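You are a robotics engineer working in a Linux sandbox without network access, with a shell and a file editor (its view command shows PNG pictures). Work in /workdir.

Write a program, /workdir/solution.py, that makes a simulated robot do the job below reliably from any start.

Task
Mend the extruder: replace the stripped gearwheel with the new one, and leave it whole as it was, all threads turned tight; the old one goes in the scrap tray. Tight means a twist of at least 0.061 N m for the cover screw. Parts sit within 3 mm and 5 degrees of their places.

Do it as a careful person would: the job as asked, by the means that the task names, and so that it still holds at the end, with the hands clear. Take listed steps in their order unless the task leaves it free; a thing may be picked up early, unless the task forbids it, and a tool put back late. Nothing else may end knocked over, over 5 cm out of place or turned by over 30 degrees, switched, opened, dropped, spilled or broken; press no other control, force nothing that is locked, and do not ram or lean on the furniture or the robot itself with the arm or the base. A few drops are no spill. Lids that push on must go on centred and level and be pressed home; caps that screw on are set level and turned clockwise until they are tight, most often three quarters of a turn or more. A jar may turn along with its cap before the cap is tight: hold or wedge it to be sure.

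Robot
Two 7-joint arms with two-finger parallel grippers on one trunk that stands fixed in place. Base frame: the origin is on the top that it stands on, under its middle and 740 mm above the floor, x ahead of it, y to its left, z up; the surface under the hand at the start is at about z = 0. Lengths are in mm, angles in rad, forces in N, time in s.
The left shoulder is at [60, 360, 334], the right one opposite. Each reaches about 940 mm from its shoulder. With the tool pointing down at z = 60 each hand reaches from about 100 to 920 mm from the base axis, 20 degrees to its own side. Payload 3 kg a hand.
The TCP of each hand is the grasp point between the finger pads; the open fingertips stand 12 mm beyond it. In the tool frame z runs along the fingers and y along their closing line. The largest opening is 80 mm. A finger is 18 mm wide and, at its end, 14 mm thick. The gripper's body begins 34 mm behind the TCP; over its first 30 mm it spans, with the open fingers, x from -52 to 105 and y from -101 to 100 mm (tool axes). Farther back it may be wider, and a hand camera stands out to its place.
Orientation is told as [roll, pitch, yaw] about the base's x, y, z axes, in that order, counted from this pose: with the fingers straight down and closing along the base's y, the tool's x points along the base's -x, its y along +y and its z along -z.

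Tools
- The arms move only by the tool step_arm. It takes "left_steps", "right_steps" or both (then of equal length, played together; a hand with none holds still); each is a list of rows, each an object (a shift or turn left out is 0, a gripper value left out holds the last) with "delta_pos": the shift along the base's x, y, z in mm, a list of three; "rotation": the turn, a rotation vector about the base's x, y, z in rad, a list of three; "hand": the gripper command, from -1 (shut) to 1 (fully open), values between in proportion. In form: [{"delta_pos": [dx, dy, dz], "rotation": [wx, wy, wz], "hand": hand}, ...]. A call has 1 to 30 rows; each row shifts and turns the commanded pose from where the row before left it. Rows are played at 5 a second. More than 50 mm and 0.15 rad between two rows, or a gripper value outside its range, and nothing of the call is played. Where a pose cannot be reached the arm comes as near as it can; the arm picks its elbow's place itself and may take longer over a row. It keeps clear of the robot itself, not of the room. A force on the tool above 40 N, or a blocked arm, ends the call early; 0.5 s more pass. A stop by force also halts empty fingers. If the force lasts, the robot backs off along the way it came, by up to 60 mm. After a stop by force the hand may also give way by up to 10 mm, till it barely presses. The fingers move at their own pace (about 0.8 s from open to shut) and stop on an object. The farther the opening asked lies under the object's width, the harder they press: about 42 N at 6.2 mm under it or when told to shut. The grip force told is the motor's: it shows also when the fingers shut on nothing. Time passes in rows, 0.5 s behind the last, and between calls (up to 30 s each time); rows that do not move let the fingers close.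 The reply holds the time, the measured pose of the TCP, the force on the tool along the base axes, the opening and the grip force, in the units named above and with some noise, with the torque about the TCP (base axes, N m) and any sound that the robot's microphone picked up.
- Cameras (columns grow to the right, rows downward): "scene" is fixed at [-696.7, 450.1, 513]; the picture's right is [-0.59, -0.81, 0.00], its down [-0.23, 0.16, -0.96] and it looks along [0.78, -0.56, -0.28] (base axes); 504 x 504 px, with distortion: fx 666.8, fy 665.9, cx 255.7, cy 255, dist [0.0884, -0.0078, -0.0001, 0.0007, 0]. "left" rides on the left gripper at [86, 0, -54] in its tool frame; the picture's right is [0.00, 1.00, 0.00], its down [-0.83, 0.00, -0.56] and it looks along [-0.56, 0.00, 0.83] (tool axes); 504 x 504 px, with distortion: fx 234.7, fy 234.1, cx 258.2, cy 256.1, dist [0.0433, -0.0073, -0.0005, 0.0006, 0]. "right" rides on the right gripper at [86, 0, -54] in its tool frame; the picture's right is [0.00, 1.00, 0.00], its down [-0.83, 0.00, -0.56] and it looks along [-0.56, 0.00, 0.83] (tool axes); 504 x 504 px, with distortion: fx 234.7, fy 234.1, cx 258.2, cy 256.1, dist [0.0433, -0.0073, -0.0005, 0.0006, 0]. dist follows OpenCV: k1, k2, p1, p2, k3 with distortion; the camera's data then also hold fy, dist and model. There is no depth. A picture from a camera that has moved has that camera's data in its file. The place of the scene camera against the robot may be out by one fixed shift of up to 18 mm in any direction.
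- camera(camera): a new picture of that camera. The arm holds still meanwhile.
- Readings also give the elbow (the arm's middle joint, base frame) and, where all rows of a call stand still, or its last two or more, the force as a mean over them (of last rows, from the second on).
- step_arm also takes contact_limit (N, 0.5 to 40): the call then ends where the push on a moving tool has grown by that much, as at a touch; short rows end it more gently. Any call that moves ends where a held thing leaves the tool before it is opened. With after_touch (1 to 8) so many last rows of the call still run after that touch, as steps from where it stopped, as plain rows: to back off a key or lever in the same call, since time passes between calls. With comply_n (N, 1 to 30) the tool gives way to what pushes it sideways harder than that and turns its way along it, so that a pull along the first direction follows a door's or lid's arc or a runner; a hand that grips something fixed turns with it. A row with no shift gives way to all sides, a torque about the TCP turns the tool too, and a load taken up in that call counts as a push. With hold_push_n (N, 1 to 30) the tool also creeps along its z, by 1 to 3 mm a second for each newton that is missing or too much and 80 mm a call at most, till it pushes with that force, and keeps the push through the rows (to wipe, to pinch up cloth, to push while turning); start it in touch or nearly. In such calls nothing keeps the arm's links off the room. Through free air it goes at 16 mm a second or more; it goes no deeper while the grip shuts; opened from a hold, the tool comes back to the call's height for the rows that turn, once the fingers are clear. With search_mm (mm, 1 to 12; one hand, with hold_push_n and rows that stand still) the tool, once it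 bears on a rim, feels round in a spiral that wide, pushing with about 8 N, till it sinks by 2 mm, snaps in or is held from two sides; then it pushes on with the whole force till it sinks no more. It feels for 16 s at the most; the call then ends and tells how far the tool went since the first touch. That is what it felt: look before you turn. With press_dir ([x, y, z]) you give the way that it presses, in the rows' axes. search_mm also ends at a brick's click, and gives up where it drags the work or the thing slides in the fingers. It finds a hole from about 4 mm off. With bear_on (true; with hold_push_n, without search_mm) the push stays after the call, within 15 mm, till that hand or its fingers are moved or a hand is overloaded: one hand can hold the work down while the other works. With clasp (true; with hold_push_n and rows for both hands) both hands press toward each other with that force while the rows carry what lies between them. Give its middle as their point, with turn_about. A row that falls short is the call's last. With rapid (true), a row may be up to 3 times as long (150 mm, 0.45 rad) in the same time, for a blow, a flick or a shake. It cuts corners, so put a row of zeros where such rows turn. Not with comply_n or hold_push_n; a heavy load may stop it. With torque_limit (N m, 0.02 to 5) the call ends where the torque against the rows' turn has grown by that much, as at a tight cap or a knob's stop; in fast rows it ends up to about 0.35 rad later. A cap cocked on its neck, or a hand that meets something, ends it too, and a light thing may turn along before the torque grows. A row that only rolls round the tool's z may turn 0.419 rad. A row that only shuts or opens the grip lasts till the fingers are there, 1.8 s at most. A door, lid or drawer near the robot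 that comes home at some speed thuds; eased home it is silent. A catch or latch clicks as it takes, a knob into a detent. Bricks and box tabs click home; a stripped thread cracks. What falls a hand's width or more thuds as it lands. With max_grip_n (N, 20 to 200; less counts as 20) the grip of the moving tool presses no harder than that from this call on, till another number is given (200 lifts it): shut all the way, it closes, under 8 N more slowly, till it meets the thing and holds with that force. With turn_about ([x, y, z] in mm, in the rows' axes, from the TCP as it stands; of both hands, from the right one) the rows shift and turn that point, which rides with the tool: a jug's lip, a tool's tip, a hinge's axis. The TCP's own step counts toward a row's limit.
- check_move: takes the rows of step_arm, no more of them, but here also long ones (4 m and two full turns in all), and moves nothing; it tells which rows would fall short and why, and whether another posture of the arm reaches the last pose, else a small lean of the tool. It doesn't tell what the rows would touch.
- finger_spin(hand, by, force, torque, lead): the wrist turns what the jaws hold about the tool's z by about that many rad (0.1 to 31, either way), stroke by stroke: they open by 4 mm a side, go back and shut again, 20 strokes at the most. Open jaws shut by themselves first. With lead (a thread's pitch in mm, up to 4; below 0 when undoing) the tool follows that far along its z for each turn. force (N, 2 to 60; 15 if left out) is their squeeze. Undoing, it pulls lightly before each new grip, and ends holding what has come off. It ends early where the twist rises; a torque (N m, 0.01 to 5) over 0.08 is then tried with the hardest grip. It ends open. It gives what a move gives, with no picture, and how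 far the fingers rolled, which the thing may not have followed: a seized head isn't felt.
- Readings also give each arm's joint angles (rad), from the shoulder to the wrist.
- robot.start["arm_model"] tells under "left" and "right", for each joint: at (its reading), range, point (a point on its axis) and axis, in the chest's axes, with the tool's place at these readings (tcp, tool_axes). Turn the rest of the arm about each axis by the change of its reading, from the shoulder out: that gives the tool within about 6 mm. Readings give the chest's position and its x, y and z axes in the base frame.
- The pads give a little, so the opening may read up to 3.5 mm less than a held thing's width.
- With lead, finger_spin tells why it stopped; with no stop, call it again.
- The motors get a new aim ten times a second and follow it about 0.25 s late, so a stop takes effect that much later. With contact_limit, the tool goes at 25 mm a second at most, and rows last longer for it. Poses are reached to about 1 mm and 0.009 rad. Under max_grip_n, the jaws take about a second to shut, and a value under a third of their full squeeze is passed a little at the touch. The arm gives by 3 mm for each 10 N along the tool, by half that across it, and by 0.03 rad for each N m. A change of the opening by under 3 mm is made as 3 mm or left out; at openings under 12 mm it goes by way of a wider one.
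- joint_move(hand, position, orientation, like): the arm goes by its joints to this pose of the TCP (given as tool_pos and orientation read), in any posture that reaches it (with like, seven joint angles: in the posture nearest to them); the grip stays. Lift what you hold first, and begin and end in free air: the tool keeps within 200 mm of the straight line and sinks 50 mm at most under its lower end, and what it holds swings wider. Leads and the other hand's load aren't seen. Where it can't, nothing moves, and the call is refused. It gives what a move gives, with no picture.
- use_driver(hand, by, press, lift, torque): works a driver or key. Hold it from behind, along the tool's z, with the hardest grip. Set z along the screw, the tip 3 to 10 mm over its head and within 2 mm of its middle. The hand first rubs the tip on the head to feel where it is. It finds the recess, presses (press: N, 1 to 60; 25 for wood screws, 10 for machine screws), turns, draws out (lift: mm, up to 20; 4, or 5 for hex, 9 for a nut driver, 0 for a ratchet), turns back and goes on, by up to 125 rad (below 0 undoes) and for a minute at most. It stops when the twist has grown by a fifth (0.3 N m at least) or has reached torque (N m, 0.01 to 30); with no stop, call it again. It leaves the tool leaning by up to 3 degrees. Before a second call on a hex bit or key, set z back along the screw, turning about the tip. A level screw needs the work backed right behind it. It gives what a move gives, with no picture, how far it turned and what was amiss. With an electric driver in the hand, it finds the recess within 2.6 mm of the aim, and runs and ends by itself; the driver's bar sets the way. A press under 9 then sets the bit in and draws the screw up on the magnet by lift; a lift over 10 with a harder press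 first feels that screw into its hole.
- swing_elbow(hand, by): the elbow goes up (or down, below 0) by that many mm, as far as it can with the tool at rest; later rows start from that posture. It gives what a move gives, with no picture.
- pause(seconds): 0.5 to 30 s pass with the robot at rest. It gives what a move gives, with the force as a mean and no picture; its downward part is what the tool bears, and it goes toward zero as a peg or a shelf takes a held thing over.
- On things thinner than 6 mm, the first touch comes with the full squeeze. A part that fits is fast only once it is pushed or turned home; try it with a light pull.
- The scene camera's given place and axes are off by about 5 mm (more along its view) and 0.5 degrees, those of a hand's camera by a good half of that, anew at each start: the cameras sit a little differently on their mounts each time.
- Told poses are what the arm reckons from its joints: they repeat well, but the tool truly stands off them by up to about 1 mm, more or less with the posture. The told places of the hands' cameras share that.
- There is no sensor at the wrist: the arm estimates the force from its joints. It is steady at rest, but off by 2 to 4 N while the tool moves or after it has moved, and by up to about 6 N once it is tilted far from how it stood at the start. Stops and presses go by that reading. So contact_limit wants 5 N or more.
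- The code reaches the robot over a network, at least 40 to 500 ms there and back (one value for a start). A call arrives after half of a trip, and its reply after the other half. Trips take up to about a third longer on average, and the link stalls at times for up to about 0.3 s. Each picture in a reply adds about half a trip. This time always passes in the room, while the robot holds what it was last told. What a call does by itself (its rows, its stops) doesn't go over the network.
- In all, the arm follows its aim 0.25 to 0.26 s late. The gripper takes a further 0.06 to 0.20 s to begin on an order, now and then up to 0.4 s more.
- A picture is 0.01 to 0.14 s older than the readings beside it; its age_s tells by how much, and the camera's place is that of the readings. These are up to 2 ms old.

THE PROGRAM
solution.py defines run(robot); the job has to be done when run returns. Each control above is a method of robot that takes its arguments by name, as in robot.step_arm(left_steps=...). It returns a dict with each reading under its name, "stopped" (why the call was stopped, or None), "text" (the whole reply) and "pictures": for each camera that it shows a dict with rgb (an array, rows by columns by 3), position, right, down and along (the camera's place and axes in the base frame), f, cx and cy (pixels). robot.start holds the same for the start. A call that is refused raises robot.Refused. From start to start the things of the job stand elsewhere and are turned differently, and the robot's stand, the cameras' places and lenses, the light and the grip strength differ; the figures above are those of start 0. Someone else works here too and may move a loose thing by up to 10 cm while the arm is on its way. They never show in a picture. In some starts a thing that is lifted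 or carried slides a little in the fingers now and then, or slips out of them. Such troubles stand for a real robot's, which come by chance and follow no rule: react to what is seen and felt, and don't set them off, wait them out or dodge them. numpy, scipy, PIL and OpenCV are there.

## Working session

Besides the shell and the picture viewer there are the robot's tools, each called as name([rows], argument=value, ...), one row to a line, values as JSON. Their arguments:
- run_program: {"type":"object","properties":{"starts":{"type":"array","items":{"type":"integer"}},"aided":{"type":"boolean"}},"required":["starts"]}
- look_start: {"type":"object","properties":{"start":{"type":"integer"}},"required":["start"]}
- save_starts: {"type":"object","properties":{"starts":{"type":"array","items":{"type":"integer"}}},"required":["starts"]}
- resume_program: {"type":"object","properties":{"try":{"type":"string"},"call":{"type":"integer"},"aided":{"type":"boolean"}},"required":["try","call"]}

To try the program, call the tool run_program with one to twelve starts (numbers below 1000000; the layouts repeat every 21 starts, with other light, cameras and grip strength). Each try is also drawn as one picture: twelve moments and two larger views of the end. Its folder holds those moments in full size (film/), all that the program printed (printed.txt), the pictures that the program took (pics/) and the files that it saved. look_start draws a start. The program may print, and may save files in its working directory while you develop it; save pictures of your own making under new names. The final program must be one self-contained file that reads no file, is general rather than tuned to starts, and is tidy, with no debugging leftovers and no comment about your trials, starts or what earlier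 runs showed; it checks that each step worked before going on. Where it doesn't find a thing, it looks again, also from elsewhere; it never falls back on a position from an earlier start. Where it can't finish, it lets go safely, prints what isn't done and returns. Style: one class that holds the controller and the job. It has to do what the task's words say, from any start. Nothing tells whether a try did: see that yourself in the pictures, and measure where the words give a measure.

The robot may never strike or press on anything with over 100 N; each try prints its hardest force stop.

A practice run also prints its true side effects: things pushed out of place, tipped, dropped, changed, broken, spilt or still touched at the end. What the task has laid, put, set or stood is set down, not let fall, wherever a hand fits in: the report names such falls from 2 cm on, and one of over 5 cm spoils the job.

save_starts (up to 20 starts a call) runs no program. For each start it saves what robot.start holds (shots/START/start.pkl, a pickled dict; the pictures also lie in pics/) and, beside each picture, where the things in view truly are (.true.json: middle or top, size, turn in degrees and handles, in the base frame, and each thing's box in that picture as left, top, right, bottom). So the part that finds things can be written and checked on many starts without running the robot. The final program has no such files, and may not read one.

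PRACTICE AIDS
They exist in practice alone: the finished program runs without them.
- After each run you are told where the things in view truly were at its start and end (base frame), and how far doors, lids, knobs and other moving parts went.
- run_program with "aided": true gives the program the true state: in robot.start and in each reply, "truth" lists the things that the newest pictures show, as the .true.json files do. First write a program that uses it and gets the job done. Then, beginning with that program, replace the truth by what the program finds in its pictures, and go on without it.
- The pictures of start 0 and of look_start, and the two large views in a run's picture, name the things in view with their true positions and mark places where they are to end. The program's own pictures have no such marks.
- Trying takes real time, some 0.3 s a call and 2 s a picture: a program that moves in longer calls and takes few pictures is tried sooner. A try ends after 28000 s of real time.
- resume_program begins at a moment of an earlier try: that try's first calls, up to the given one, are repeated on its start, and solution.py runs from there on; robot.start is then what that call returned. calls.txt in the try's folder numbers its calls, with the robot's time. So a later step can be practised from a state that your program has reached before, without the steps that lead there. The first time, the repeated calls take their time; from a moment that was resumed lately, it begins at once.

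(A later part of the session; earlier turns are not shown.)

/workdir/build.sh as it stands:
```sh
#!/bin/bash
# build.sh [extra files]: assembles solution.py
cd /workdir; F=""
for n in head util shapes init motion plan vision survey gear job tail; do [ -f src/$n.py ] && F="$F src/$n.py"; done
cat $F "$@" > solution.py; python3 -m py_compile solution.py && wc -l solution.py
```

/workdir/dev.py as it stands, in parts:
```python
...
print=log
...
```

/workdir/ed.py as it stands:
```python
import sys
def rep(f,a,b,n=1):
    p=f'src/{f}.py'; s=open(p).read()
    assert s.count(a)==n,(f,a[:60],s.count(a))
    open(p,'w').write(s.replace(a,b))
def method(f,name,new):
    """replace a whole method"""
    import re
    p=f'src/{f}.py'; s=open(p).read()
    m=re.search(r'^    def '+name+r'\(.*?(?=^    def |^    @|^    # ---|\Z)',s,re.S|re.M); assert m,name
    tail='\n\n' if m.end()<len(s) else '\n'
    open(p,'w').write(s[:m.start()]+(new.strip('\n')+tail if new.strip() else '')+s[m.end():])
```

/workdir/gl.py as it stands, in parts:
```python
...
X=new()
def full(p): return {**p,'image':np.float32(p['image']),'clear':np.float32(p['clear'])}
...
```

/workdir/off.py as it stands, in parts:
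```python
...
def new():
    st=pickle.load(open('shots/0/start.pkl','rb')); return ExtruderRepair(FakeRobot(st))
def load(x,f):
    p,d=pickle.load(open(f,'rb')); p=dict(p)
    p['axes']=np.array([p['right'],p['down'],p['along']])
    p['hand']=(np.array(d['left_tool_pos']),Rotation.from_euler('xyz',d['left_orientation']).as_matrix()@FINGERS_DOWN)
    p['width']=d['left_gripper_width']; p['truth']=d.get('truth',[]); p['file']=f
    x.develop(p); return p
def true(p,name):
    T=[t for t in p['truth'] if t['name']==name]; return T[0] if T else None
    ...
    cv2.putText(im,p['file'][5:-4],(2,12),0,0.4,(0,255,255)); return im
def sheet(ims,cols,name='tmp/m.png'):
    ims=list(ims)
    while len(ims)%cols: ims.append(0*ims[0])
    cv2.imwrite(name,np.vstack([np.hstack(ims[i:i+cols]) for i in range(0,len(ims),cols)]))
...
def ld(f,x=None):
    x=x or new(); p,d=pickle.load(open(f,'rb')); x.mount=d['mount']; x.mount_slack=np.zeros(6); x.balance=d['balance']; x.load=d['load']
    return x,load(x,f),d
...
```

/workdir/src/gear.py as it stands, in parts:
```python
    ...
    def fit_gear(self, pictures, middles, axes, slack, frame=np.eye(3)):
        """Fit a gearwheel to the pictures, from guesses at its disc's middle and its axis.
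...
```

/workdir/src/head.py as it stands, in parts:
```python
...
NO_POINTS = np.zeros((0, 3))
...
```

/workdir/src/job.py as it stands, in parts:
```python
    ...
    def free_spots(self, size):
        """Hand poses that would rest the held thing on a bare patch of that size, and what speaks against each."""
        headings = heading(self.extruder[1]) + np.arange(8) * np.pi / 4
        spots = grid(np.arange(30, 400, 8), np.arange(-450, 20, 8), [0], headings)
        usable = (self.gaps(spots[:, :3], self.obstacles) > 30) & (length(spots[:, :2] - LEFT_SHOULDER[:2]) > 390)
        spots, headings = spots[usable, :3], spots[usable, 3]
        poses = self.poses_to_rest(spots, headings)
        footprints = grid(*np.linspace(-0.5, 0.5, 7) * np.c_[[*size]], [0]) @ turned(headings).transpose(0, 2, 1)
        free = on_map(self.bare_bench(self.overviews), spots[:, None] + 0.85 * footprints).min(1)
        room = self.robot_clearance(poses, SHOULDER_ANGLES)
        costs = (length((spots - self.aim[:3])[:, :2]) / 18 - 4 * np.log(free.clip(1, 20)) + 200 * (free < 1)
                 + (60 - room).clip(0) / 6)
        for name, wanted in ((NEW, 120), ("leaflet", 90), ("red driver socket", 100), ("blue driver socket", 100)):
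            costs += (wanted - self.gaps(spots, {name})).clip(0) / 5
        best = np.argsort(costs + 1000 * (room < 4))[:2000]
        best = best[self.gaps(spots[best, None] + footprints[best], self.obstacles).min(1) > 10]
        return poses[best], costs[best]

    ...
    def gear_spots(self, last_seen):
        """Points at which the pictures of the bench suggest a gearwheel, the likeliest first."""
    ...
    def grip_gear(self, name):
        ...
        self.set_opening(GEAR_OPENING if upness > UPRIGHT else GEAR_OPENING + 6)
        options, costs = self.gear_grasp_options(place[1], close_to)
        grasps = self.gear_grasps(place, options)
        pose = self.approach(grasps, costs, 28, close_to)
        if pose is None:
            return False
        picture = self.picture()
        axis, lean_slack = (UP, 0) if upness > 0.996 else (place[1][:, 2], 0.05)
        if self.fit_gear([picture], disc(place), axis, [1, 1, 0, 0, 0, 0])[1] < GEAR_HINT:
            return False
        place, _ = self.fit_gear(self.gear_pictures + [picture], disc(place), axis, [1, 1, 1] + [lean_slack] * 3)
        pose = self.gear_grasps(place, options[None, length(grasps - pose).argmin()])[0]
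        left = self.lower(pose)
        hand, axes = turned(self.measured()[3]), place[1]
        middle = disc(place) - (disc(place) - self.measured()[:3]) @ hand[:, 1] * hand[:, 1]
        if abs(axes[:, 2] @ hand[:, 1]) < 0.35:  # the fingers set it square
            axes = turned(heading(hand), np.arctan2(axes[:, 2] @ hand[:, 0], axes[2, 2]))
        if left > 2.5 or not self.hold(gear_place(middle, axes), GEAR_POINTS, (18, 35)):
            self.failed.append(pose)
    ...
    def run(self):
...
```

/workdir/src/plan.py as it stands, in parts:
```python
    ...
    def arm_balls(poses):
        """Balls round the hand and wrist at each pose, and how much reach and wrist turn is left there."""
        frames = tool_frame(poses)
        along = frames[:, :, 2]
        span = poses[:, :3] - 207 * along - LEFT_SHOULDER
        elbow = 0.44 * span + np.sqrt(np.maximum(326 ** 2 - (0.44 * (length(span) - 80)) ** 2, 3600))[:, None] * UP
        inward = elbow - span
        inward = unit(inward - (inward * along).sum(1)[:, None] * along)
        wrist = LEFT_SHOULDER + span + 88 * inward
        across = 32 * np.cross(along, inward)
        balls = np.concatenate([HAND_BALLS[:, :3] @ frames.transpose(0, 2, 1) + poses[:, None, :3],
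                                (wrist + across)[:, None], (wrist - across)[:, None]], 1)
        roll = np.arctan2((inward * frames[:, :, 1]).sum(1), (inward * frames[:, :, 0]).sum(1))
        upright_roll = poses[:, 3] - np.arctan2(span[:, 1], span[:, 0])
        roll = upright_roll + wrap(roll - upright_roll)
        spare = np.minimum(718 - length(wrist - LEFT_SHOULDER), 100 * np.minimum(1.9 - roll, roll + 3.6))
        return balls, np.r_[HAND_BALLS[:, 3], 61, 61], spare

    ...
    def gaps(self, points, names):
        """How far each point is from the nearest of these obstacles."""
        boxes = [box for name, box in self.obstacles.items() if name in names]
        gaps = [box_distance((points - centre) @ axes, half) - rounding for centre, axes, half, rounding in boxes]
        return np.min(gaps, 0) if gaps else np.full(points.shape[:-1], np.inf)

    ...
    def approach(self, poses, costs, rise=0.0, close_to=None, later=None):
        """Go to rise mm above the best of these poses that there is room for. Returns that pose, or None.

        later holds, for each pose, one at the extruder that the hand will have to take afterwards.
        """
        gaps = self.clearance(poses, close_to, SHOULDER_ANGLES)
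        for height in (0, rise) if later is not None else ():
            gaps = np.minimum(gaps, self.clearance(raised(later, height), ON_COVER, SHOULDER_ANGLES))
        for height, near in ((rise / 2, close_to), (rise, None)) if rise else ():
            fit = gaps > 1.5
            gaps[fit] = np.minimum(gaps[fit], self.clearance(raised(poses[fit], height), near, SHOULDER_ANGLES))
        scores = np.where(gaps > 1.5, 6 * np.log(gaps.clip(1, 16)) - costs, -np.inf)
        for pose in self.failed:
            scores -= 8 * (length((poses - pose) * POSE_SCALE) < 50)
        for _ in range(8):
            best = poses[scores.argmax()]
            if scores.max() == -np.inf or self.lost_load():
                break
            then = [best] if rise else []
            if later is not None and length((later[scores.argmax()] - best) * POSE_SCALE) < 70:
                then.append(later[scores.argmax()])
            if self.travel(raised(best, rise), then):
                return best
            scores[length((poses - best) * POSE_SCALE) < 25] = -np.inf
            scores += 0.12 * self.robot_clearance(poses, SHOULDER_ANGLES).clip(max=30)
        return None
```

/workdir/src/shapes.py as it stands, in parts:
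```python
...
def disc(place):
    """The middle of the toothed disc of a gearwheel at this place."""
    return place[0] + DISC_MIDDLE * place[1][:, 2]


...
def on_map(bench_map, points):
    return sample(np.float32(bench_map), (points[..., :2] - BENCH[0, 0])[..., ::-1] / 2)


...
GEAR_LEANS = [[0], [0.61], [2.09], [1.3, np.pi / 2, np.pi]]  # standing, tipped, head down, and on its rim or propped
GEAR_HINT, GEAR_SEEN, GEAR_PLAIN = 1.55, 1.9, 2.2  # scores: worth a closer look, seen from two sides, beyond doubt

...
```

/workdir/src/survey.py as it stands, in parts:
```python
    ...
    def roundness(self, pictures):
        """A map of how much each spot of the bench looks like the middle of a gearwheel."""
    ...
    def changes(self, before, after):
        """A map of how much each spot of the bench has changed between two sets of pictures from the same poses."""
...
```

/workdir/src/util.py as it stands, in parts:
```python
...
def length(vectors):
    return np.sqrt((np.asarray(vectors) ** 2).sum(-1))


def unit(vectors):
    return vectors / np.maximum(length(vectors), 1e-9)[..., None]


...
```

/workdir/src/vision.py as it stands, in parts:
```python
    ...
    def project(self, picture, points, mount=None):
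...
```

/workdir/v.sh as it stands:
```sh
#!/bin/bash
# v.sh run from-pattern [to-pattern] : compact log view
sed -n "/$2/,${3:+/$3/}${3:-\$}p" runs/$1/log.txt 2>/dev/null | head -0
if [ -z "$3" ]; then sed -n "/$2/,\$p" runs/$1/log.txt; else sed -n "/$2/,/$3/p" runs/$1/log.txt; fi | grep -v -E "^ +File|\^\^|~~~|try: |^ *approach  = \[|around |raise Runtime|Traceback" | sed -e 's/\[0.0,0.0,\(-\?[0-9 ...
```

```bash
cd /workdir && export OMP_NUM_THREADS=1 OPENBLAS_NUM_THREADS=1 && sed -n 1,87p src/survey.py && cat > e46.py <<'EOF'
exec(open('off.py').read())
import multiprocessing as mp
def do(run):
    cases=pickle.load(open(run+'/cases.pkl','rb')); x=new(); out=[]
    L=lambda n: ld(glob.glob(f'{run}/p{n:03d}_*.pkl')[0],x)[1]
    first=[L(n) for n in cases[0]['first']]
    for k,c in enumerate(cases):
        if not k: continue
        x.first_overviews=first; x.overviews=[L(n) for n in c['over']]; x.obstacles=c['obstacles']; x.extruder=c['extruder']; x.load=NO_POINTS
        sp=np.array(x.gear_spots(c['last'])); d=length(sp[:,:2]-disc(c['place'])[:2]); ok=np.flatnonzero(np.abs(sp[:,:2]-disc(c['place'])[:2]).max(1)<17)
        out.append((run[5:],k,c['truth']['centre'],c['truth']['tilt'],int(ok[0]) if len(ok) else None,d.min().round(0),length(c['last'][:2]-disc(c['place'])[:2]).round(0)))
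    return out
runs=[os.path.dirname(f) for f in sorted(glob.glob('runs/0[45]*/cases.pkl'))]
with mp.Pool(2) as pool: R=sum(pool.map(do,runs,1),[])
print(len(R),'rank',{k:sum(r[4]==k for r in R) for k in [*range(7),None]},'offs',np.percentile([r[5] for r in R if r[4] is not None],[50,90,100]))
for r in R:
    if r[4] is None or r[4]>1: print(r)
EOF
time python3 e46.py
```

```text
    # ------------------------------------------------------------------ finding things on the bench

    def search(self, pictures, shape, height, slack=FLAT, last_seen=None):
        """The place at this height where the shape's edges fit best, not too far from last_seen, or None."""
        maps, shown = self.bench_maps(pictures, lambda image: tint(image, shape.colour), height + shape.top)
        mask = ((maps > 0.2) | ~shown).all(0) & shown.any(0)
        best, best_seen = None, 0.5
        for contour in cv2.findContours(np.uint8(mask), cv2.RETR_EXTERNAL, cv2.CHAIN_APPROX_SIMPLE)[0]:
            corners = cv2.boxPoints(cv2.minAreaRect(BENCH[contour[:, 0, 1], contour[:, 0, 0]].astype(np.float32)))
            long, short = sorted(np.diff(corners[:3], axis=0), key=length, reverse=True)
            if not (0.55 < length(long) / shape.size[0] < 1.7 and 0.25 < length(short) / shape.size[1] < 2):
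                continue
            if last_seen is not None and length(corners.mean(0) - last_seen[:2]) > STRAY:
                continue
            guess = np.r_[corners.mean(0), height], turned(np.arctan2(long[1], long[0]))
            place, seen = self.fit_either_way(pictures, shape.edges, guess, slack)
            if np.sort(seen)[-2:].mean() > best_seen:
                best, best_seen = place, np.sort(seen)[-2:].mean()
        return best

    def find_driver(self, pictures, colour):
        """The x and y of an upright driver with a handle of this colour, or None."""
        layers = []
        for height in (90, 105, 120, 135):
            maps, shown = self.bench_maps(pictures, lambda image: np.float32(tint(image, colour) > 0.55), height)
            narrow = np.array([blurred(layer, 2.5) - 0.8 * blurred(layer, 10) for layer in maps])
            layers.append(np.where(shown, narrow, 1).min(0) * (shown.sum(0) > 1))
        edges = DRIVER.copy()
        edges[:, 6:9] = np.sign(edges[:, 6:7]) * colour
        for guess in peaks(np.min(layers, 0) + np.mean(layers, 0), 0.5, 4):
            place, seen = self.fit(pictures, edges, (np.r_[guess, DRIVER_TOP], np.eye(3)), [6, 6, 2, 0, 0, 0], 6)
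            if np.sort(seen)[-2:].mean() > 0.5:
                return place[0][:2]
        return None

    def find_leaflet(self, pictures):
        """The middle and the heading of the long, white edge on which the leaflet stands, or None."""
        maps, shown = self.bench_maps(pictures, lambda image: np.log(image.min(2) + 10), 2.0)
        smooth = np.array([cv2.blur(layer, (3, 3)) for layer in maps])
        steps = np.clip(np.roll(smooth, -2, 1) - np.roll(smooth, 2, 1), -0.3, 0.3)
        steps = np.float32(mean_where(steps, np.roll(shown, -4, 1) & np.roll(shown, 4, 1)))
        whiter = np.clip(np.roll(smooth, -4, 1) - np.roll(smooth, 9, 1), -0.3, 0.3)
        steps += mean_where(whiter, np.roll(shown, -6, 1) & np.roll(shown, 11, 1))
        best, best_score = None, 0.2
        for yaw in np.arange(-0.6, 0.6, 0.01):
            points = BENCH[200, 220] + (BENCH[120:280] - BENCH[200, 220]) @ turned(yaw)[:2, :2].T
            score = cv2.blur(on_map(steps, points), (210, 1), borderType=cv2.BORDER_CONSTANT)
            if score.max() > best_score:
                best, best_score = (points.reshape(-1, 2)[score.argmax()], yaw), score.max()
        return best

    def roundness(self, pictures):
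        """A map of how much each spot of the bench looks like the middle of a gearwheel."""
        score = np.zeros(BENCH.shape[:2])
        for height in (15.0, 23.0):
            maps, shown = self.bench_maps(pictures, log_shade, height)
            offsets = grid(np.arange(-9, 10), np.arange(-9, 10)).reshape(19, 19, 2)
            rim = np.exp(-0.5 * ((length(offsets) - 6.3) / 0.8) ** 2)
            twice = np.exp(2j * np.arctan2(offsets[..., 0], offsets[..., 1])) * rim / rim.sum()
            rounds = []
            for layer in maps:
                slope = cv2.Sobel(layer, -1, 1, 0) + 1j * cv2.Sobel(layer, -1, 0, 1)
                lines = slope ** 2 / (np.abs(slope) ** 2 + 0.3 ** 2)
                rounds.append(cv2.filter2D(lines.real, -1, twice.real) + cv2.filter2D(lines.imag, -1, twice.imag))
            inside = np.array([blurred(mask, 4) > 0.97 for mask in shown])
            score = np.maximum(score, (np.array(rounds) * inside).sum(0) / (inside.sum(0) + 0.5))
        return score

    def changes(self, before, after):
        """A map of how much each spot of the bench has changed between two sets of pictures from the same poses."""
        def detail(image):
            return blurred(log_shade(image), 0.8) - blurred(log_shade(image), 6)

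        old, shown = self.bench_maps(before, detail, DISC_MIDDLE)
        new, also_shown = self.bench_maps(after, detail, DISC_MIDDLE)
        differences = np.log([blurred(np.abs(a - b), 3) + 0.01 for a, b in zip(old, new)])
        shown = shown[:len(differences)] & also_shown[:len(differences)]
        return np.exp(mean_where(differences, shown)) * (shown.sum(0) > 1)

    def bare_bench(self, pictures):
        """A map of how far each spot is from the nearest edge or colour, in mm."""
        shades, shown = self.bench_maps(pictures, lambda image: np.log(blurred(image.mean(2), 1) + 15), 1.0)
        slopes = np.array([np.hypot(cv2.Sobel(layer, -1, 1, 0), cv2.Sobel(layer, -1, 0, 1)) for layer in shades])
        colours, _ = self.bench_maps(pictures, lambda image: colourfulness(image, 1), 1.0)
        bare = ((slopes < 0.2) & (colours < 0.25) & shown).sum(0) >= np.maximum(shown.sum(0) - 1, 2)
        return 2 * cv2.distanceTransform(np.uint8(cv2.medianBlur(np.uint8(bare), 3)), cv2.DIST_L2, 3)
81 rank {0: 58, 1: 1, 2: 1, 3: 1, 4: 0, 5: 0, 6: 0, None: 20} offs [ 3. 10. 16.]
('049_start106', 1, [267.0, -179.0, 94.0], 0, 2, np.float64(16.0), np.float64(1.0))
('049_start106', 2, [262.0, -173.0, 94.0], 0, None, np.float64(23.0), np.float64(0.0))
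('049_start106', 3, [257.0, -164.0, 94.0], 0, None, np.float64(33.0), np.float64(1.0))
('049_start106', 4, [246.0, -161.0, 92.0], 31, None, np.float64(30.0), np.float64(6.0))
('049_start110', 1, [112.0, -294.0, 14.0], 36, None, np.float64(89.0), np.float64(169.0))
('049_start113', 3, [14.0, -137.0, 11.0], 120, None, np.float64(80.0), np.float64(10.0))
('049_start116', 1, [257.0, -224.0, 94.0], 0, None, np.float64(29.0), np.float64(1.0))
('049_start116', 2, [250.0, -202.0, 92.0], 31, None, np.float64(39.0), np.float64(7.0))
('049_start116', 3, [195.0, 17.0, 14.0], 36, None, np.float64(86.0), np.float64(103.0))
('049_start119', 3, [241.0, -198.0, 94.0], 0, None, np.float64(24.0), np.float64(1.0))
('049_start119', 4, [244.0, -200.0, 94.0], 0, None, np.float64(20.0), np.float64(0.0))
('049_start119', 5, [247.0, -204.0, 94.0], 0, None, np.float64(32.0), np.float64(0.0))
('049_start119', 6, [260.0, -214.0, 92.0], 31, None, np.float64(39.0), np.float64(7.0))
('050_start104', 3, [-109.0, -149.0, 14.0], 36, None, np.float64(28.0), np.float64(130.0))
('050_start109', 1, [213.0, -117.0, 14.0], 36, None, np.float64(73.0), np.float64(138.0))
('050_start111', 1, [197.0, -112.0, 14.0], 36, None, np.float64(26.0), np.float64(122.0))
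('050_start111', 8, [25.0, -169.0, 14.0], 35, None, np.float64(73.0), np.float64(94.0))
('050_start111', 9, [-59.0, -199.0, 14.0], 36, None, np.float64(28.0), np.float64(92.0))
('050_start114', 1, [-5.0, -56.0, 11.0], 120, None, np.float64(18.0), np.float64(90.0))
('050_start120', 3, [197.0, -133.0, 14.0], 36, 3, np.float64(11.0), np.float64(67.0))
('050_start120', 7, [41.0, -78.0, 14.0], 36, None, np.float64(51.0), np.float64(66.0))
('050_start120', 8, [-60.0, -84.0, 14.0], 36, None, np.float64(69.0), np.float64(101.0))
real	0m27.202s
user	0m46.064s
sys	0m2.565s
```

```bash
cd /workdir && export OMP_NUM_THREADS=1 OPENBLAS_NUM_THREADS=1 && cat > e47.py <<'EOF'
exec(open('off.py').read())
sel=[('049_start113',3),('049_start116',3),('050_start109',1),('050_start111',1),('050_start111',8),('050_start120',7),('050_start120',3)]
rows=[]
for run,k in sel:
    run='runs/'+run; cases=pickle.load(open(run+'/cases.pkl','rb')); x=new(); c=cases[k]
    L=lambda n: ld(glob.glob(f'{run}/p{n:03d}_*.pkl')[0],x)[1]
    first=[L(n) for n in cases[0]['first']]; ov=[L(n) for n in c['over']]; d=disc(c['place']); ims=[]
    for p in ov[:3]:
        uv=x.project(p,d); im=cv2.getRectSubPix(p['rgb'][...,::-1].copy(),(64,64),tuple(map(float,uv))); im=cv2.resize(im,(160,160),interpolation=cv2.INTER_CUBIC)
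        cv2.putText(im,str(uv.round().astype(int)),(2,12),0,0.4,(0,255,255)); ims.append(im)
    x.first_overviews=first; x.overviews=ov; x.obstacles=c['obstacles']; x.extruder=c['extruder']
    R=x.roundness(ov); Ch=x.changes(first,ov); sp=x.gear_spots(c['last'])
    for m in (R*400,Ch*2550):
        im=cv2.cvtColor(cv2.resize(np.uint8(np.clip(m,0,255))[::-1,::-1],(250,160),interpolation=cv2.INTER_AREA),cv2.COLOR_GRAY2BGR)
        pt=lambda p:(int((220-p[1])/940*250),int((520-p[0])/600*160))
        cv2.circle(im,pt(d),8,(0,255,0))
        for s in sp: cv2.circle(im,pt(s),2,(0,0,255))
        ims.append(im)
    while len(ims)<5: ims.insert(0,0*ims[0])
    rows.append(np.hstack(ims)); print(run,k,len(ov),on_map(R,d[None,None]),on_map(Ch,d[None,None]),x.gaps(d,{"cover", "red driver socket", "blue driver socket", "leaflet", "body"}),[(on_map(R,s[None,None])[0,0].round(2),on_map(Ch,s[None,None])[0,0].round(2)) for s in sp[:3]].__repr__().replace('np.float32',''))
cv2.imwrite('tmp/m.png',np.vstack(rows))
EOF
python3 e47.py
```

```text
runs/049_start113 3 3 [[0.22]] [[0.]] 215.53968796309977 [((0.15), (0.14)), ((0.18), (0.12)), ((0.3), (0.21))]
runs/049_start116 3 3 [[0.01]] [[0.02]] 176.87542552737318 [((0.63), (0.19)), ((0.0), (0.12)), ((0.01), (0.1))]
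runs/050_start109 1 3 [[0.01]] [[0.03]] 54.61521340822882 [((0.12), (0.08)), ((0.12), (0.08)), ((0.03), (0.1))]
runs/050_start111 1 3 [[0.14]] [[0.07]] 66.80679081263963 [((0.28), (0.1)), ((0.15), (0.1)), ((0.2), (0.1))]
runs/050_start111 8 3 [[0.]] [[0.01]] 203.57139542955576 [((0.21), (0.22)), ((0.19), (0.14)), ((0.25), (0.12))]
runs/050_start120 7 3 [[0.]] [[0.02]] 208.69788878589702 [((0.24), (0.23)), ((0.16), (0.11)), ((0.18), (0.13))]
runs/050_start120 3 3 [[0.]] [[0.06]] 51.99523019900498 [((0.19), (0.15)), ((0.3), (0.11)), ((0.19), (0.11))]
```

View /workdir/tmp/m.png

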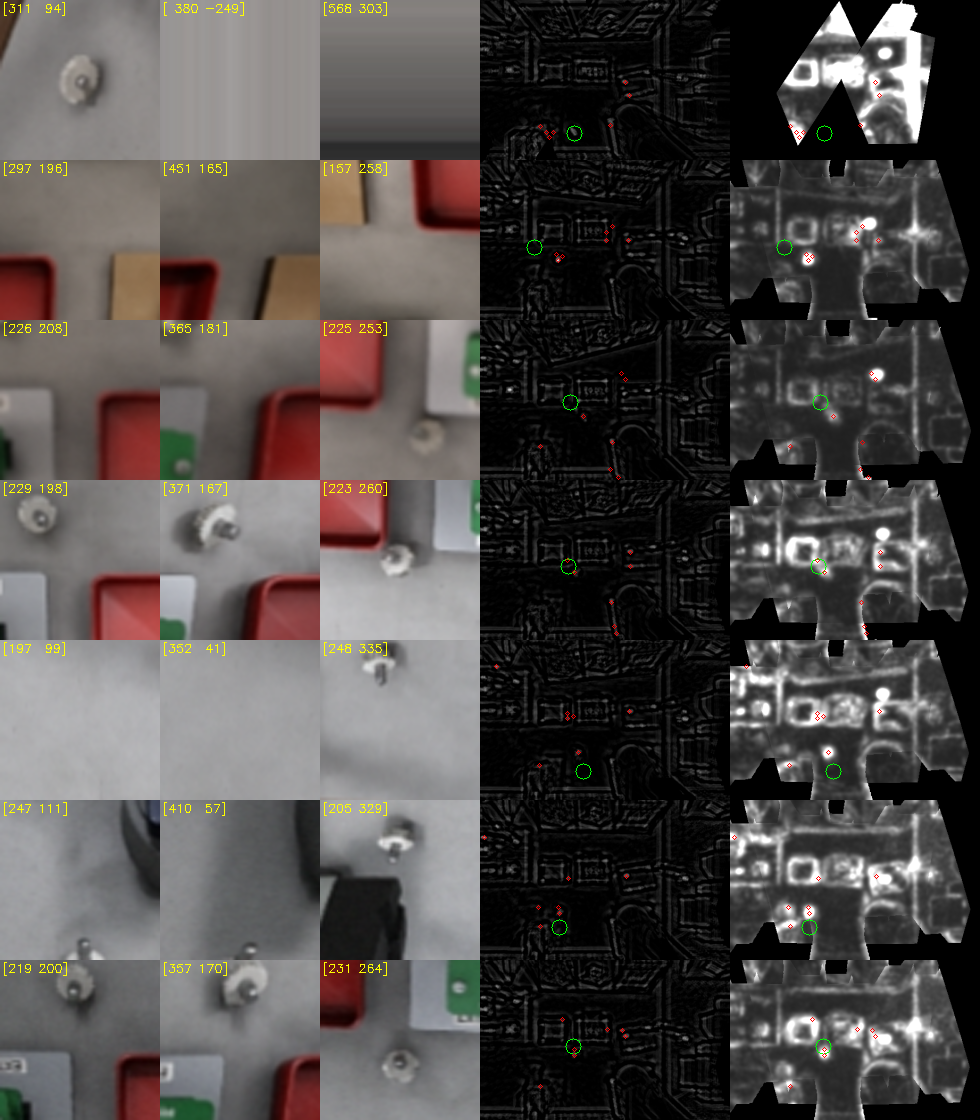

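```bash
cd /workdir && export OMP_NUM_THREADS=1 OPENBLAS_NUM_THREADS=1 && cat > e46.py <<'EOF'
exec(open('off.py').read())
import multiprocessing as mp
def do(run):
    cases=pickle.load(open(run+'/cases.pkl','rb')); x=new(); out=[]
    L=lambda n: ld(glob.glob(f'{run}/p{n:03d}_*.pkl')[0],x)[1]
    first=[L(n) for n in cases[0]['first']]
    for k,c in enumerate(cases):
        if not k: continue
        x.first_overviews=first; x.overviews=[L(n) for n in c['over']]; x.obstacles=c['obstacles']; x.extruder=c['extruder']; x.load=NO_POINTS
        T=[true(p,'gearwheel') for p in x.overviews]; T=[t for t in T if t]
        if len(x.overviews)<3 or not T or T[-1]['centre'][2]>60 or length(x.overviews[0]['position']-first[0]['position'])>20: continue
        t=np.array(T[-1]['centre']); moved=length(t-T[0]['centre'])
        sp=np.array(x.gear_spots(c['last'])); d=length(sp[:,:2]-t[:2]); ok=np.flatnonzero(np.abs(sp[:,:2]-t[:2]).max(1)<17)
        out.append((run[5:],k,T[-1]['centre'],T[-1]['tilt'],int(ok[0]) if len(ok) else None,round(d.min()),round(length(c['last'][:2]-t[:2])),round(moved),round(length(t-c['truth']['centre']))))
    return out
runs=[os.path.dirname(f) for f in sorted(glob.glob('runs/0[45]*/cases.pkl'))]
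with mp.Pool(2) as pool: R=sum(pool.map(do,runs,1),[])
print(len(R),sum(r[3]>15 for r in R),'rank',{k:sum(r[4]==k for r in R) for k in [*range(7),None]},'offs',np.percentile([r[5] for r in R if r[4] is not None],[50,90,100]))
for r in R:
    if r[4] is None or r[4]>0 or r[-1]>10: print(r)
EOF
time python3 e46.py
```

```text
69 54 rank {0: 61, 1: 3, 2: 0, 3: 0, 4: 0, 5: 0, 6: 0, None: 5} offs [ 5. 12. 16.]
('049_start110', 1, [134.0, -245.0, 14.0], 36, None, 38, 118, 43, 54)
('049_start116', 3, [143.0, -75.0, 16.0], 0, 0, 1, 0, 0, 106)
('050_start104', 3, [-109.0, -149.0, 14.0], 36, None, 31, 133, 0, 0)
('050_start109', 1, [186.0, -140.0, 14.0], 35, None, 40, 105, 55, 35)
('050_start111', 1, [197.0, -112.0, 14.0], 36, None, 23, 125, 45, 0)
('050_start111', 8, [81.0, -150.0, 14.0], 36, None, 17, 37, 17, 59)
('050_start111', 9, [-31.0, -188.0, 14.0], 36, 1, 6, 62, 18, 30)
('050_start120', 3, [176.0, -134.0, 14.0], 35, 0, 8, 48, 19, 21)
('050_start120', 7, [79.0, -76.0, 14.0], 36, 0, 15, 30, 19, 38)
('050_start120', 8, [-4.0, -81.0, 14.0], 36, 1, 16, 47, 19, 56)
('050_start120', 10, [-60.0, -84.0, 14.0], 36, 1, 7, 3, 0, 0)
real	0m20.681s
user	0m34.451s
sys	0m1.757s
```

```bash
cd /workdir && export OMP_NUM_THREADS=1 OPENBLAS_NUM_THREADS=1 && cat > e48.py <<'EOF'
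exec(open('gl.py').read())
rs=np.random.default_rng(0); R=[]
for i,c in enumerate(C):
    for p,t in zip(c['pics'],c['tags']):
        if t!='grip_gear' or len(c['pics'])<2: continue
        p=full(p); row=[c['key'][4]]
        for d in (0,5,10,35):
            a=rs.uniform(0,6.3); pl,s=X.fit_gear([p],disc(c['place'])+d*np.array([np.cos(a),np.sin(a),0]),c['place'][1][:,2],[1,1,0,0,0,0]); row+=[s,length(disc(pl)-disc(c['place']))]
        R.append(row)
R=np.array(R); top=R[:,0]>15
print('true up',np.sort(R[~top,1])[:10],'top',np.sort(R[top,1])[:12])
for k,d in ((3,5),(5,10),(7,35)): print(d,np.percentile(R[R[:,k+1]>3,k],[10,50,90,100]),(R[:,k+1]>3).mean())
EOF
time python3 e48.py; grep -n "perp" -r *.py | head -5
```

```text
true up [0.91 1.13 1.21 1.25 1.31 1.37 1.38 2.09 2.09 2.12] top [1.33 1.57 1.86 1.94 1.99 2.01 2.07 2.13 2.16 2.22 2.33 2.35]
5 [0.81 1.09 1.41 1.59] 0.22279792746113988
10 [0.79 1.04 1.32 1.55] 1.0
35 [0.45 0.75 1.03 1.44] 1.0
e34.py:10:    elbow=0.44*span+np.sqrt(np.maximum(326**2-(0.44*(length(span)-80))**2,3600))[:,None]*UP; i=elbow-span; perp=length(i-(i*along).sum(1)[:,None]*along)[0]
e34.py:11:    rows.append((perp,length(m-w),q[5],q[4],*pose[0],f))
real	3m31.867s
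user	3m7.209s
sys	0m24.544s
```

```bash
cd /workdir && cat e34.py && python3 - <<'EOF'
from ed import *
rep('shapes','1.55, 1.9, 2.2','1.5, 1.9, 2.3')
rep('job','''[1, 1, 0, 0, 0, 0])[1] < GEAR_HINT:
            return False''','''[1, 1, 0, 0, 0, 0])[1] < GEAR_HINT:
            self.failed.append(pose)
            return False''')
EOF
grep -n "arm_balls" src/*.py; W=150 ./v.sh 050_start117 'CASE' | tail -30
```

```text
exec(open('off.py').read())
from kin import Arm
st=pickle.load(open('shots/0/start.pkl','rb')); A=Arm(st,'left'); x=new(); rows=[]
for f in sorted(glob.glob('runs/0[345][0-9]_*/p*.pkl')):
    if f<'runs/037': continue
    p,d=pickle.load(open(f,'rb')); q=d['left_joint angles']; pose=np.array([[*d['left_tool_pos'],d['yaw'],d['left_orientation'][1]]])
    t,R,P,_=A.fk(q,True); w=P[4]+(np.array(d['left_tool_pos'])-t)
    b,r,s=x.arm_balls(pose); m=b[0,-2:].mean(0)
    along=tool_frame(pose)[:,:,2]; span=pose[:,:3]-207*along-LEFT_SHOULDER
    elbow=0.44*span+np.sqrt(np.maximum(326**2-(0.44*(length(span)-80))**2,3600))[:,None]*UP; i=elbow-span; perp=length(i-(i*along).sum(1)[:,None]*along)[0]
    rows.append((perp,length(m-w),q[5],q[4],*pose[0],f))
pickle.dump(rows,open('tmp/wr.pkl','wb'))
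R=np.array([r[:-1] for r in rows]); print(len(R))
for a,b in ((0,100),(100,130),(130,160),(160,190),(190,220),(220,260),(260,300),(300,500)):
    k=(R[:,0]>=a)&(R[:,0]<b)
    if k.any(): print(a,b,k.sum(),np.percentile(R[k,1],[50,90,99,100]),R[k,2].min())
for r in sorted(rows,key=lambda r:-r[1])[:14]: print(np.array(r[:-1]),r[-1][5:])
src/plan.py:5:    def arm_balls(poses):
src/plan.py:25:        balls, radii, gap = self.arm_balls(poses)
src/plan.py:48:        balls, radii, _ = self.arm_balls(poses)
! t=154.1 check_move {'left hand would fall short': 'row 5, 6, 7, 8, 9, 10, 11, 12, 13, 14, 15, 16, 17, 18 (row 5: joint 5, 6 at its end (1 is at the 
! t=154.1 check_move {'left hand would fall short': 'row 6, 7, 8, 9, 10, 11, 12, 13, 14, 15, 16, 17, 18, 19 (row 6: joint 5, 6 at its end (1 is at the
! t=154.1 check_move {'left hand would fall short': 'row 5, 6, 7, 8, 9, 10, 11, 12, 13, 14, 15, 16, 17, 18, 19, 20 (row 5: joint 6, 7 at its end (1 is
! t=154.1 check_move {'left hand would fall short': 'row 4 (row 4: joint 5, 6 at its end (1 is at the shoulder); short by 5.0 mm and 0.052 rad; anothe
! t=154.1 check_move {'left hand would fall short': 'row 6, 7, 8, 9, 10, 11, 12, 13 (row 6: joint 5, 6 at its end (1 is at the shoulder); short by 16.
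! t=154.1 check_move {'left hand would fall short': 'row 6, 7, 8, 9, 10, 11, 12, 13, 14, 15 (row 6: joint 5, 6 at its end (1 is at the shoulder); shor
! t=154.1 check_move {'left hand would fall short': 'row 6, 7, 8, 9, 10, 11, 12, 13, 14, 15, 16, 17 (row 6: joint 5, 6 at its end (1 is at the shoulde
! t=154.1 check_move {'left hand would fall short': 'row 6, 7, 8, 9, 10, 11, 12, 13, 14, 15, 16, 17, 18 (row 6: joint 5, 6 at its end (1 is at the sho
! t=154.1 check_move {'left hand would fall short': 'row 5, 6, 7, 8, 9, 10, 11, 12, 13, 14, 15 (row 5: joint 5, 6 at its end (1 is at the shoulder); s
! t=154.1 check_move {'left hand would fall short': 'row 5, 6, 7, 8, 9, 10, 11, 12, 13, 14, 15, 16, 17 (row 5: joint 5, 6 at its end (1 is at the shou
! t=154.1 check_move {'left hand would fall short': 'row 6, 7, 8, 9, 10, 11, 12, 13, 14, 15, 16, 17, 18, 19 (row 6: joint 5, 6 at its end (1 is at the
! t=154.1 check_move {'left hand would fall short': 'row 5, 6, 7, 8, 9, 10, 11, 12, 13, 14, 15, 16, 17, 18, 19, 20, 21, 22, 23 (row 5: joint 6, 7 at i
! t=154.1 check_move {'left hand would fall short': 'row 4, 5, 6, 7, 8, 9, 10, 11, 12, 13, 14, 15, 16, 17, 18, 19, 20 (row 4: joint 5, 6 at its end (1
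! t=154.1 check_move {'left hand would fall short': 'row 3, 4, 5, 6, 7, 8, 9, 10, 11, 12, 13, 14, 15, 16, 17, 18 (row 3: joint 5, 6 at its end (1 is a
! t=154.1 check_move {'left hand would fall short': 'row 6, 7, 8, 9, 10, 11, 12, 13, 14, 15, 16, 17, 18, 19 (row 6: joint 5, 6 at its end (1 is at the
! t=154.1 check_move {'left hand would fall short': 'row 3, 4, 5, 6, 7, 8, 9, 10, 11, 12, 13, 14, 15, 16, 17 (row 3: joint 5, 6 at its end (1 is at th
! t=154.1 check_move {'left hand would fall short': 'row 6, 7, 8 (row 6: joint 6, 7 at its end (1 is at the shoulder); short by 23.0 mm and 0.017 rad;
! t=154.1 check_move {'left hand would fall short': 'row 6, 7, 8, 9 (row 6: joint 6, 7 at its end (1 is at the shoulder); short by 21.0 mm and 0 rad; 
! t=154.1 check_move {'left hand would fall short': 'row 6, 7, 8, 9, 10 (row 6: joint 6, 7 at its end (1 is at the shoulder); short by 12.0 mm and 0.0
! t=154.1 check_move {'left hand would fall short': 'row 6, 7, 8, 9, 10, 11 (row 6: joint 6, 7 at its end (1 is at the shoulder); short by 12.0 mm and
! t=154.1 check_move {'left hand would fall short': 'row 5, 6, 7, 8, 9, 10, 11, 12, 13, 14, 15, 16, 17, 18, 19 (row 5: joint 6, 7 at its end (1 is at 
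! t=154.1 check_move {'left hand would fall short': 'row 3, 4, 5, 6, 7, 8, 9, 10, 11, 12, 13 (row 3: joint 5, 6 at its end (1 is at the shoulder); sho
! t=154.1 check_move {'left hand would fall short': 'row 4, 5, 6, 7, 8, 9, 10, 11, 12, 13 (row 4: joint 5, 6 at its end (1 is at the shoulder); short 
! t=154.1 check_move {'left hand would fall short': 'row 3, 4, 5, 6 (row 3: joint 5, 6 at its end (1 is at the shoulder); short by 19.0 mm and 0.087 r
approach = None cpu 9
if x.lost_load() or (place:=x.set_aside((50,50),x.see_held_gear)) is None: x.let_go_of_gear(NEW)
require(pose is not None, "there is no free place to set it down")
RuntimeError: there is no free place to set it down

END 122 154.1
```

```bash
cd /workdir && python3 - <<'EOF'
import pickle,numpy as np
np.set_printoptions(suppress=True,precision=2,linewidth=170)
rows=pickle.load(open('tmp/wr.pkl','rb')); R=np.array([r[:-1] for r in rows]); print(len(R))
for a,b in ((0,100),(100,130),(130,160),(160,190),(190,220),(220,260),(260,300),(300,500)):
    k=(R[:,0]>=a)&(R[:,0]<b)
    if k.any(): print(a,b,k.sum(),np.percentile(R[k,1],[50,90,99,100]),R[k,2].min())
from collections import Counter
print(Counter(r[-1].split('/')[-1][5:-4] for r in rows if r[0]<190))
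print(Counter(r[-1].split('/')[-1][5:-4] for r in rows if r[0]<230))
print(Counter(r[-1].split('/')[-1][5:-4] for r in rows if r[1]>50))
for r in sorted(rows,key=lambda r:-r[1])[:14]: print(np.array(r[:-1]),r[-1][5:])
EOF
```

```text
3883
0 100 47 [ 57.18 100.34 105.72 106.22] -0.279
100 130 15 [61.29 78.46 91.22 93.21] -0.403
130 160 34 [ 60.26  93.54 107.95 108.6 ] -0.248
160 190 21 [ 35.32  79.43 146.3  162.97] -0.356
190 220 49 [39.29 87.01 94.16 94.44] 0.017
220 260 142 [ 30.65  67.56 117.78 194.81] 0.188
260 300 395 [ 26.45  60.24  85.7  132.57] 0.082
300 500 3180 [ 18.51  45.6   69.34 164.75] 0.19
Counter({'see_gear': 78, 'run': 15, 'confirm': 6, 'see_held_cover': 5, 'sight_held_gear': 5, 'see_cover': 4, 'grip_gear': 4})
Counter({'see_gear': 104, 'run': 29, 'sight_held_gear': 25, 'confirm': 18, 'grip_gear': 11, 'see_held_cover': 5, 'see_cover': 4, 'play': 1, 'look_for': 1})
Counter({'see_gear': 112, 'run': 95, 'sight_held_gear': 61, 'confirm': 37, 'grip_gear': 37, 'see_held_cover': 33, 'see_cover': 32, 'look_for': 23, 'survey': 15, 'find_extruder': 2, 'lift_off_cover': 1, 'play': 1})
[257.54 194.81   1.17  -0.38 290.1  -54.   403.7   -1.02  -0.04] 049_start113/p042_survey.pkl
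[ 377.04  164.75    1.08   -0.48  299.3  -296.8   359.5    -1.03   -0.09] 049_start113/p043_survey.pkl
[165.71 162.97  -0.36  -1.85 343.9  -96.4   45.7   -1.57  -0.44] 050_start117/p025_sight_held_gear.pkl
[ 275.42  132.57    1.      0.72   20.4  -138.5    48.4    -1.85   -0.01] 049_start113/p051_grip_gear.pkl
[ 335.45  126.76    1.73   -0.72  259.8  -177.9   387.9    -4.13   -0.09] 049_start113/p044_survey.pkl
[ 335.45  126.76    1.73   -0.72  259.8  -177.9   387.9    -4.13   -0.09] 049_start113/p045_run.pkl
[ 335.45  126.76    1.73   -0.72  259.8  -177.9   387.9    -4.13   -0.09] 049_start113/p046_run.pkl
[259.52 121.85   1.4    0.83 290.8  -59.8  379.5   -1.02  -0.04] 049_start113/p052_survey.pkl
[ 230.59  111.93    0.46   -1.38   64.   -216.3    46.5    -2.35   -0.44] 049_start104/p028_sight_held_gear.pkl
[ 247.47  109.12    0.73   -1.5   104.4  -207.     65.2    -2.38   -0.44] 049_start113/p040_sight_held_gear.pkl
[138.16 108.6    0.36  -1.5  155.4  -12.    69.9   -1.8   -0.2 ] 050_start111/p064_run.pkl
[ 378.05  107.66    1.16    0.74  299.3  -299.9   344.7    -1.03   -0.09] 049_start113/p053_survey.pkl
[138.85 106.65   0.29  -1.45 155.5  -11.    69.9   -1.8   -0.2 ] 050_start111/p066_run.pkl
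[  85.12  106.22    0.12   -1.74  241.8  -269.9    99.1    -4.39    0.6 ] 041_start82/p021_see_gear.pkl
```

```bash
cd /workdir && python3 - <<'EOF'
from ed import *
rep('plan','''"""Balls round the hand and wrist at each pose, and how much reach and wrist turn is left there."""''','''"""Balls round the hand and wrist at each pose, how much reach and turn is left, and how bent the wrist is."""''')
rep('plan','''        inward = elbow - span
        inward = unit(inward - (inward * along).sum(1)[:, None] * along)
''','''        bend = elbow - span - ((elbow - span) * along).sum(1)[:, None] * along
        inward = unit(bend)
''')
rep('plan','61, 61], spare','61, 61], spare, length(bend)')
rep('plan','balls, radii, gap = self','balls, radii, gap, _ = self')
rep('plan','balls, radii, _ = self','balls, radii, *_ = self')
rep('plan','''        for pose in self.failed:
''','''        scores -= (230 - self.arm_balls(poses)[3]).clip(0) / 12  # behind a straight wrist the forearm may swing wide
        for pose in self.failed:
''')
rep('job','''                 + (60 - room).clip(0) / 6)''','''                 + (60 - room).clip(0) / 6 + (90 - spots[:, 0]).clip(0) / 12)''')
EOF
awk 'length>120{print FILENAME": "FNR}' src/*.py; ./build.sh dev.py
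```

```text
1787 solution.py
```

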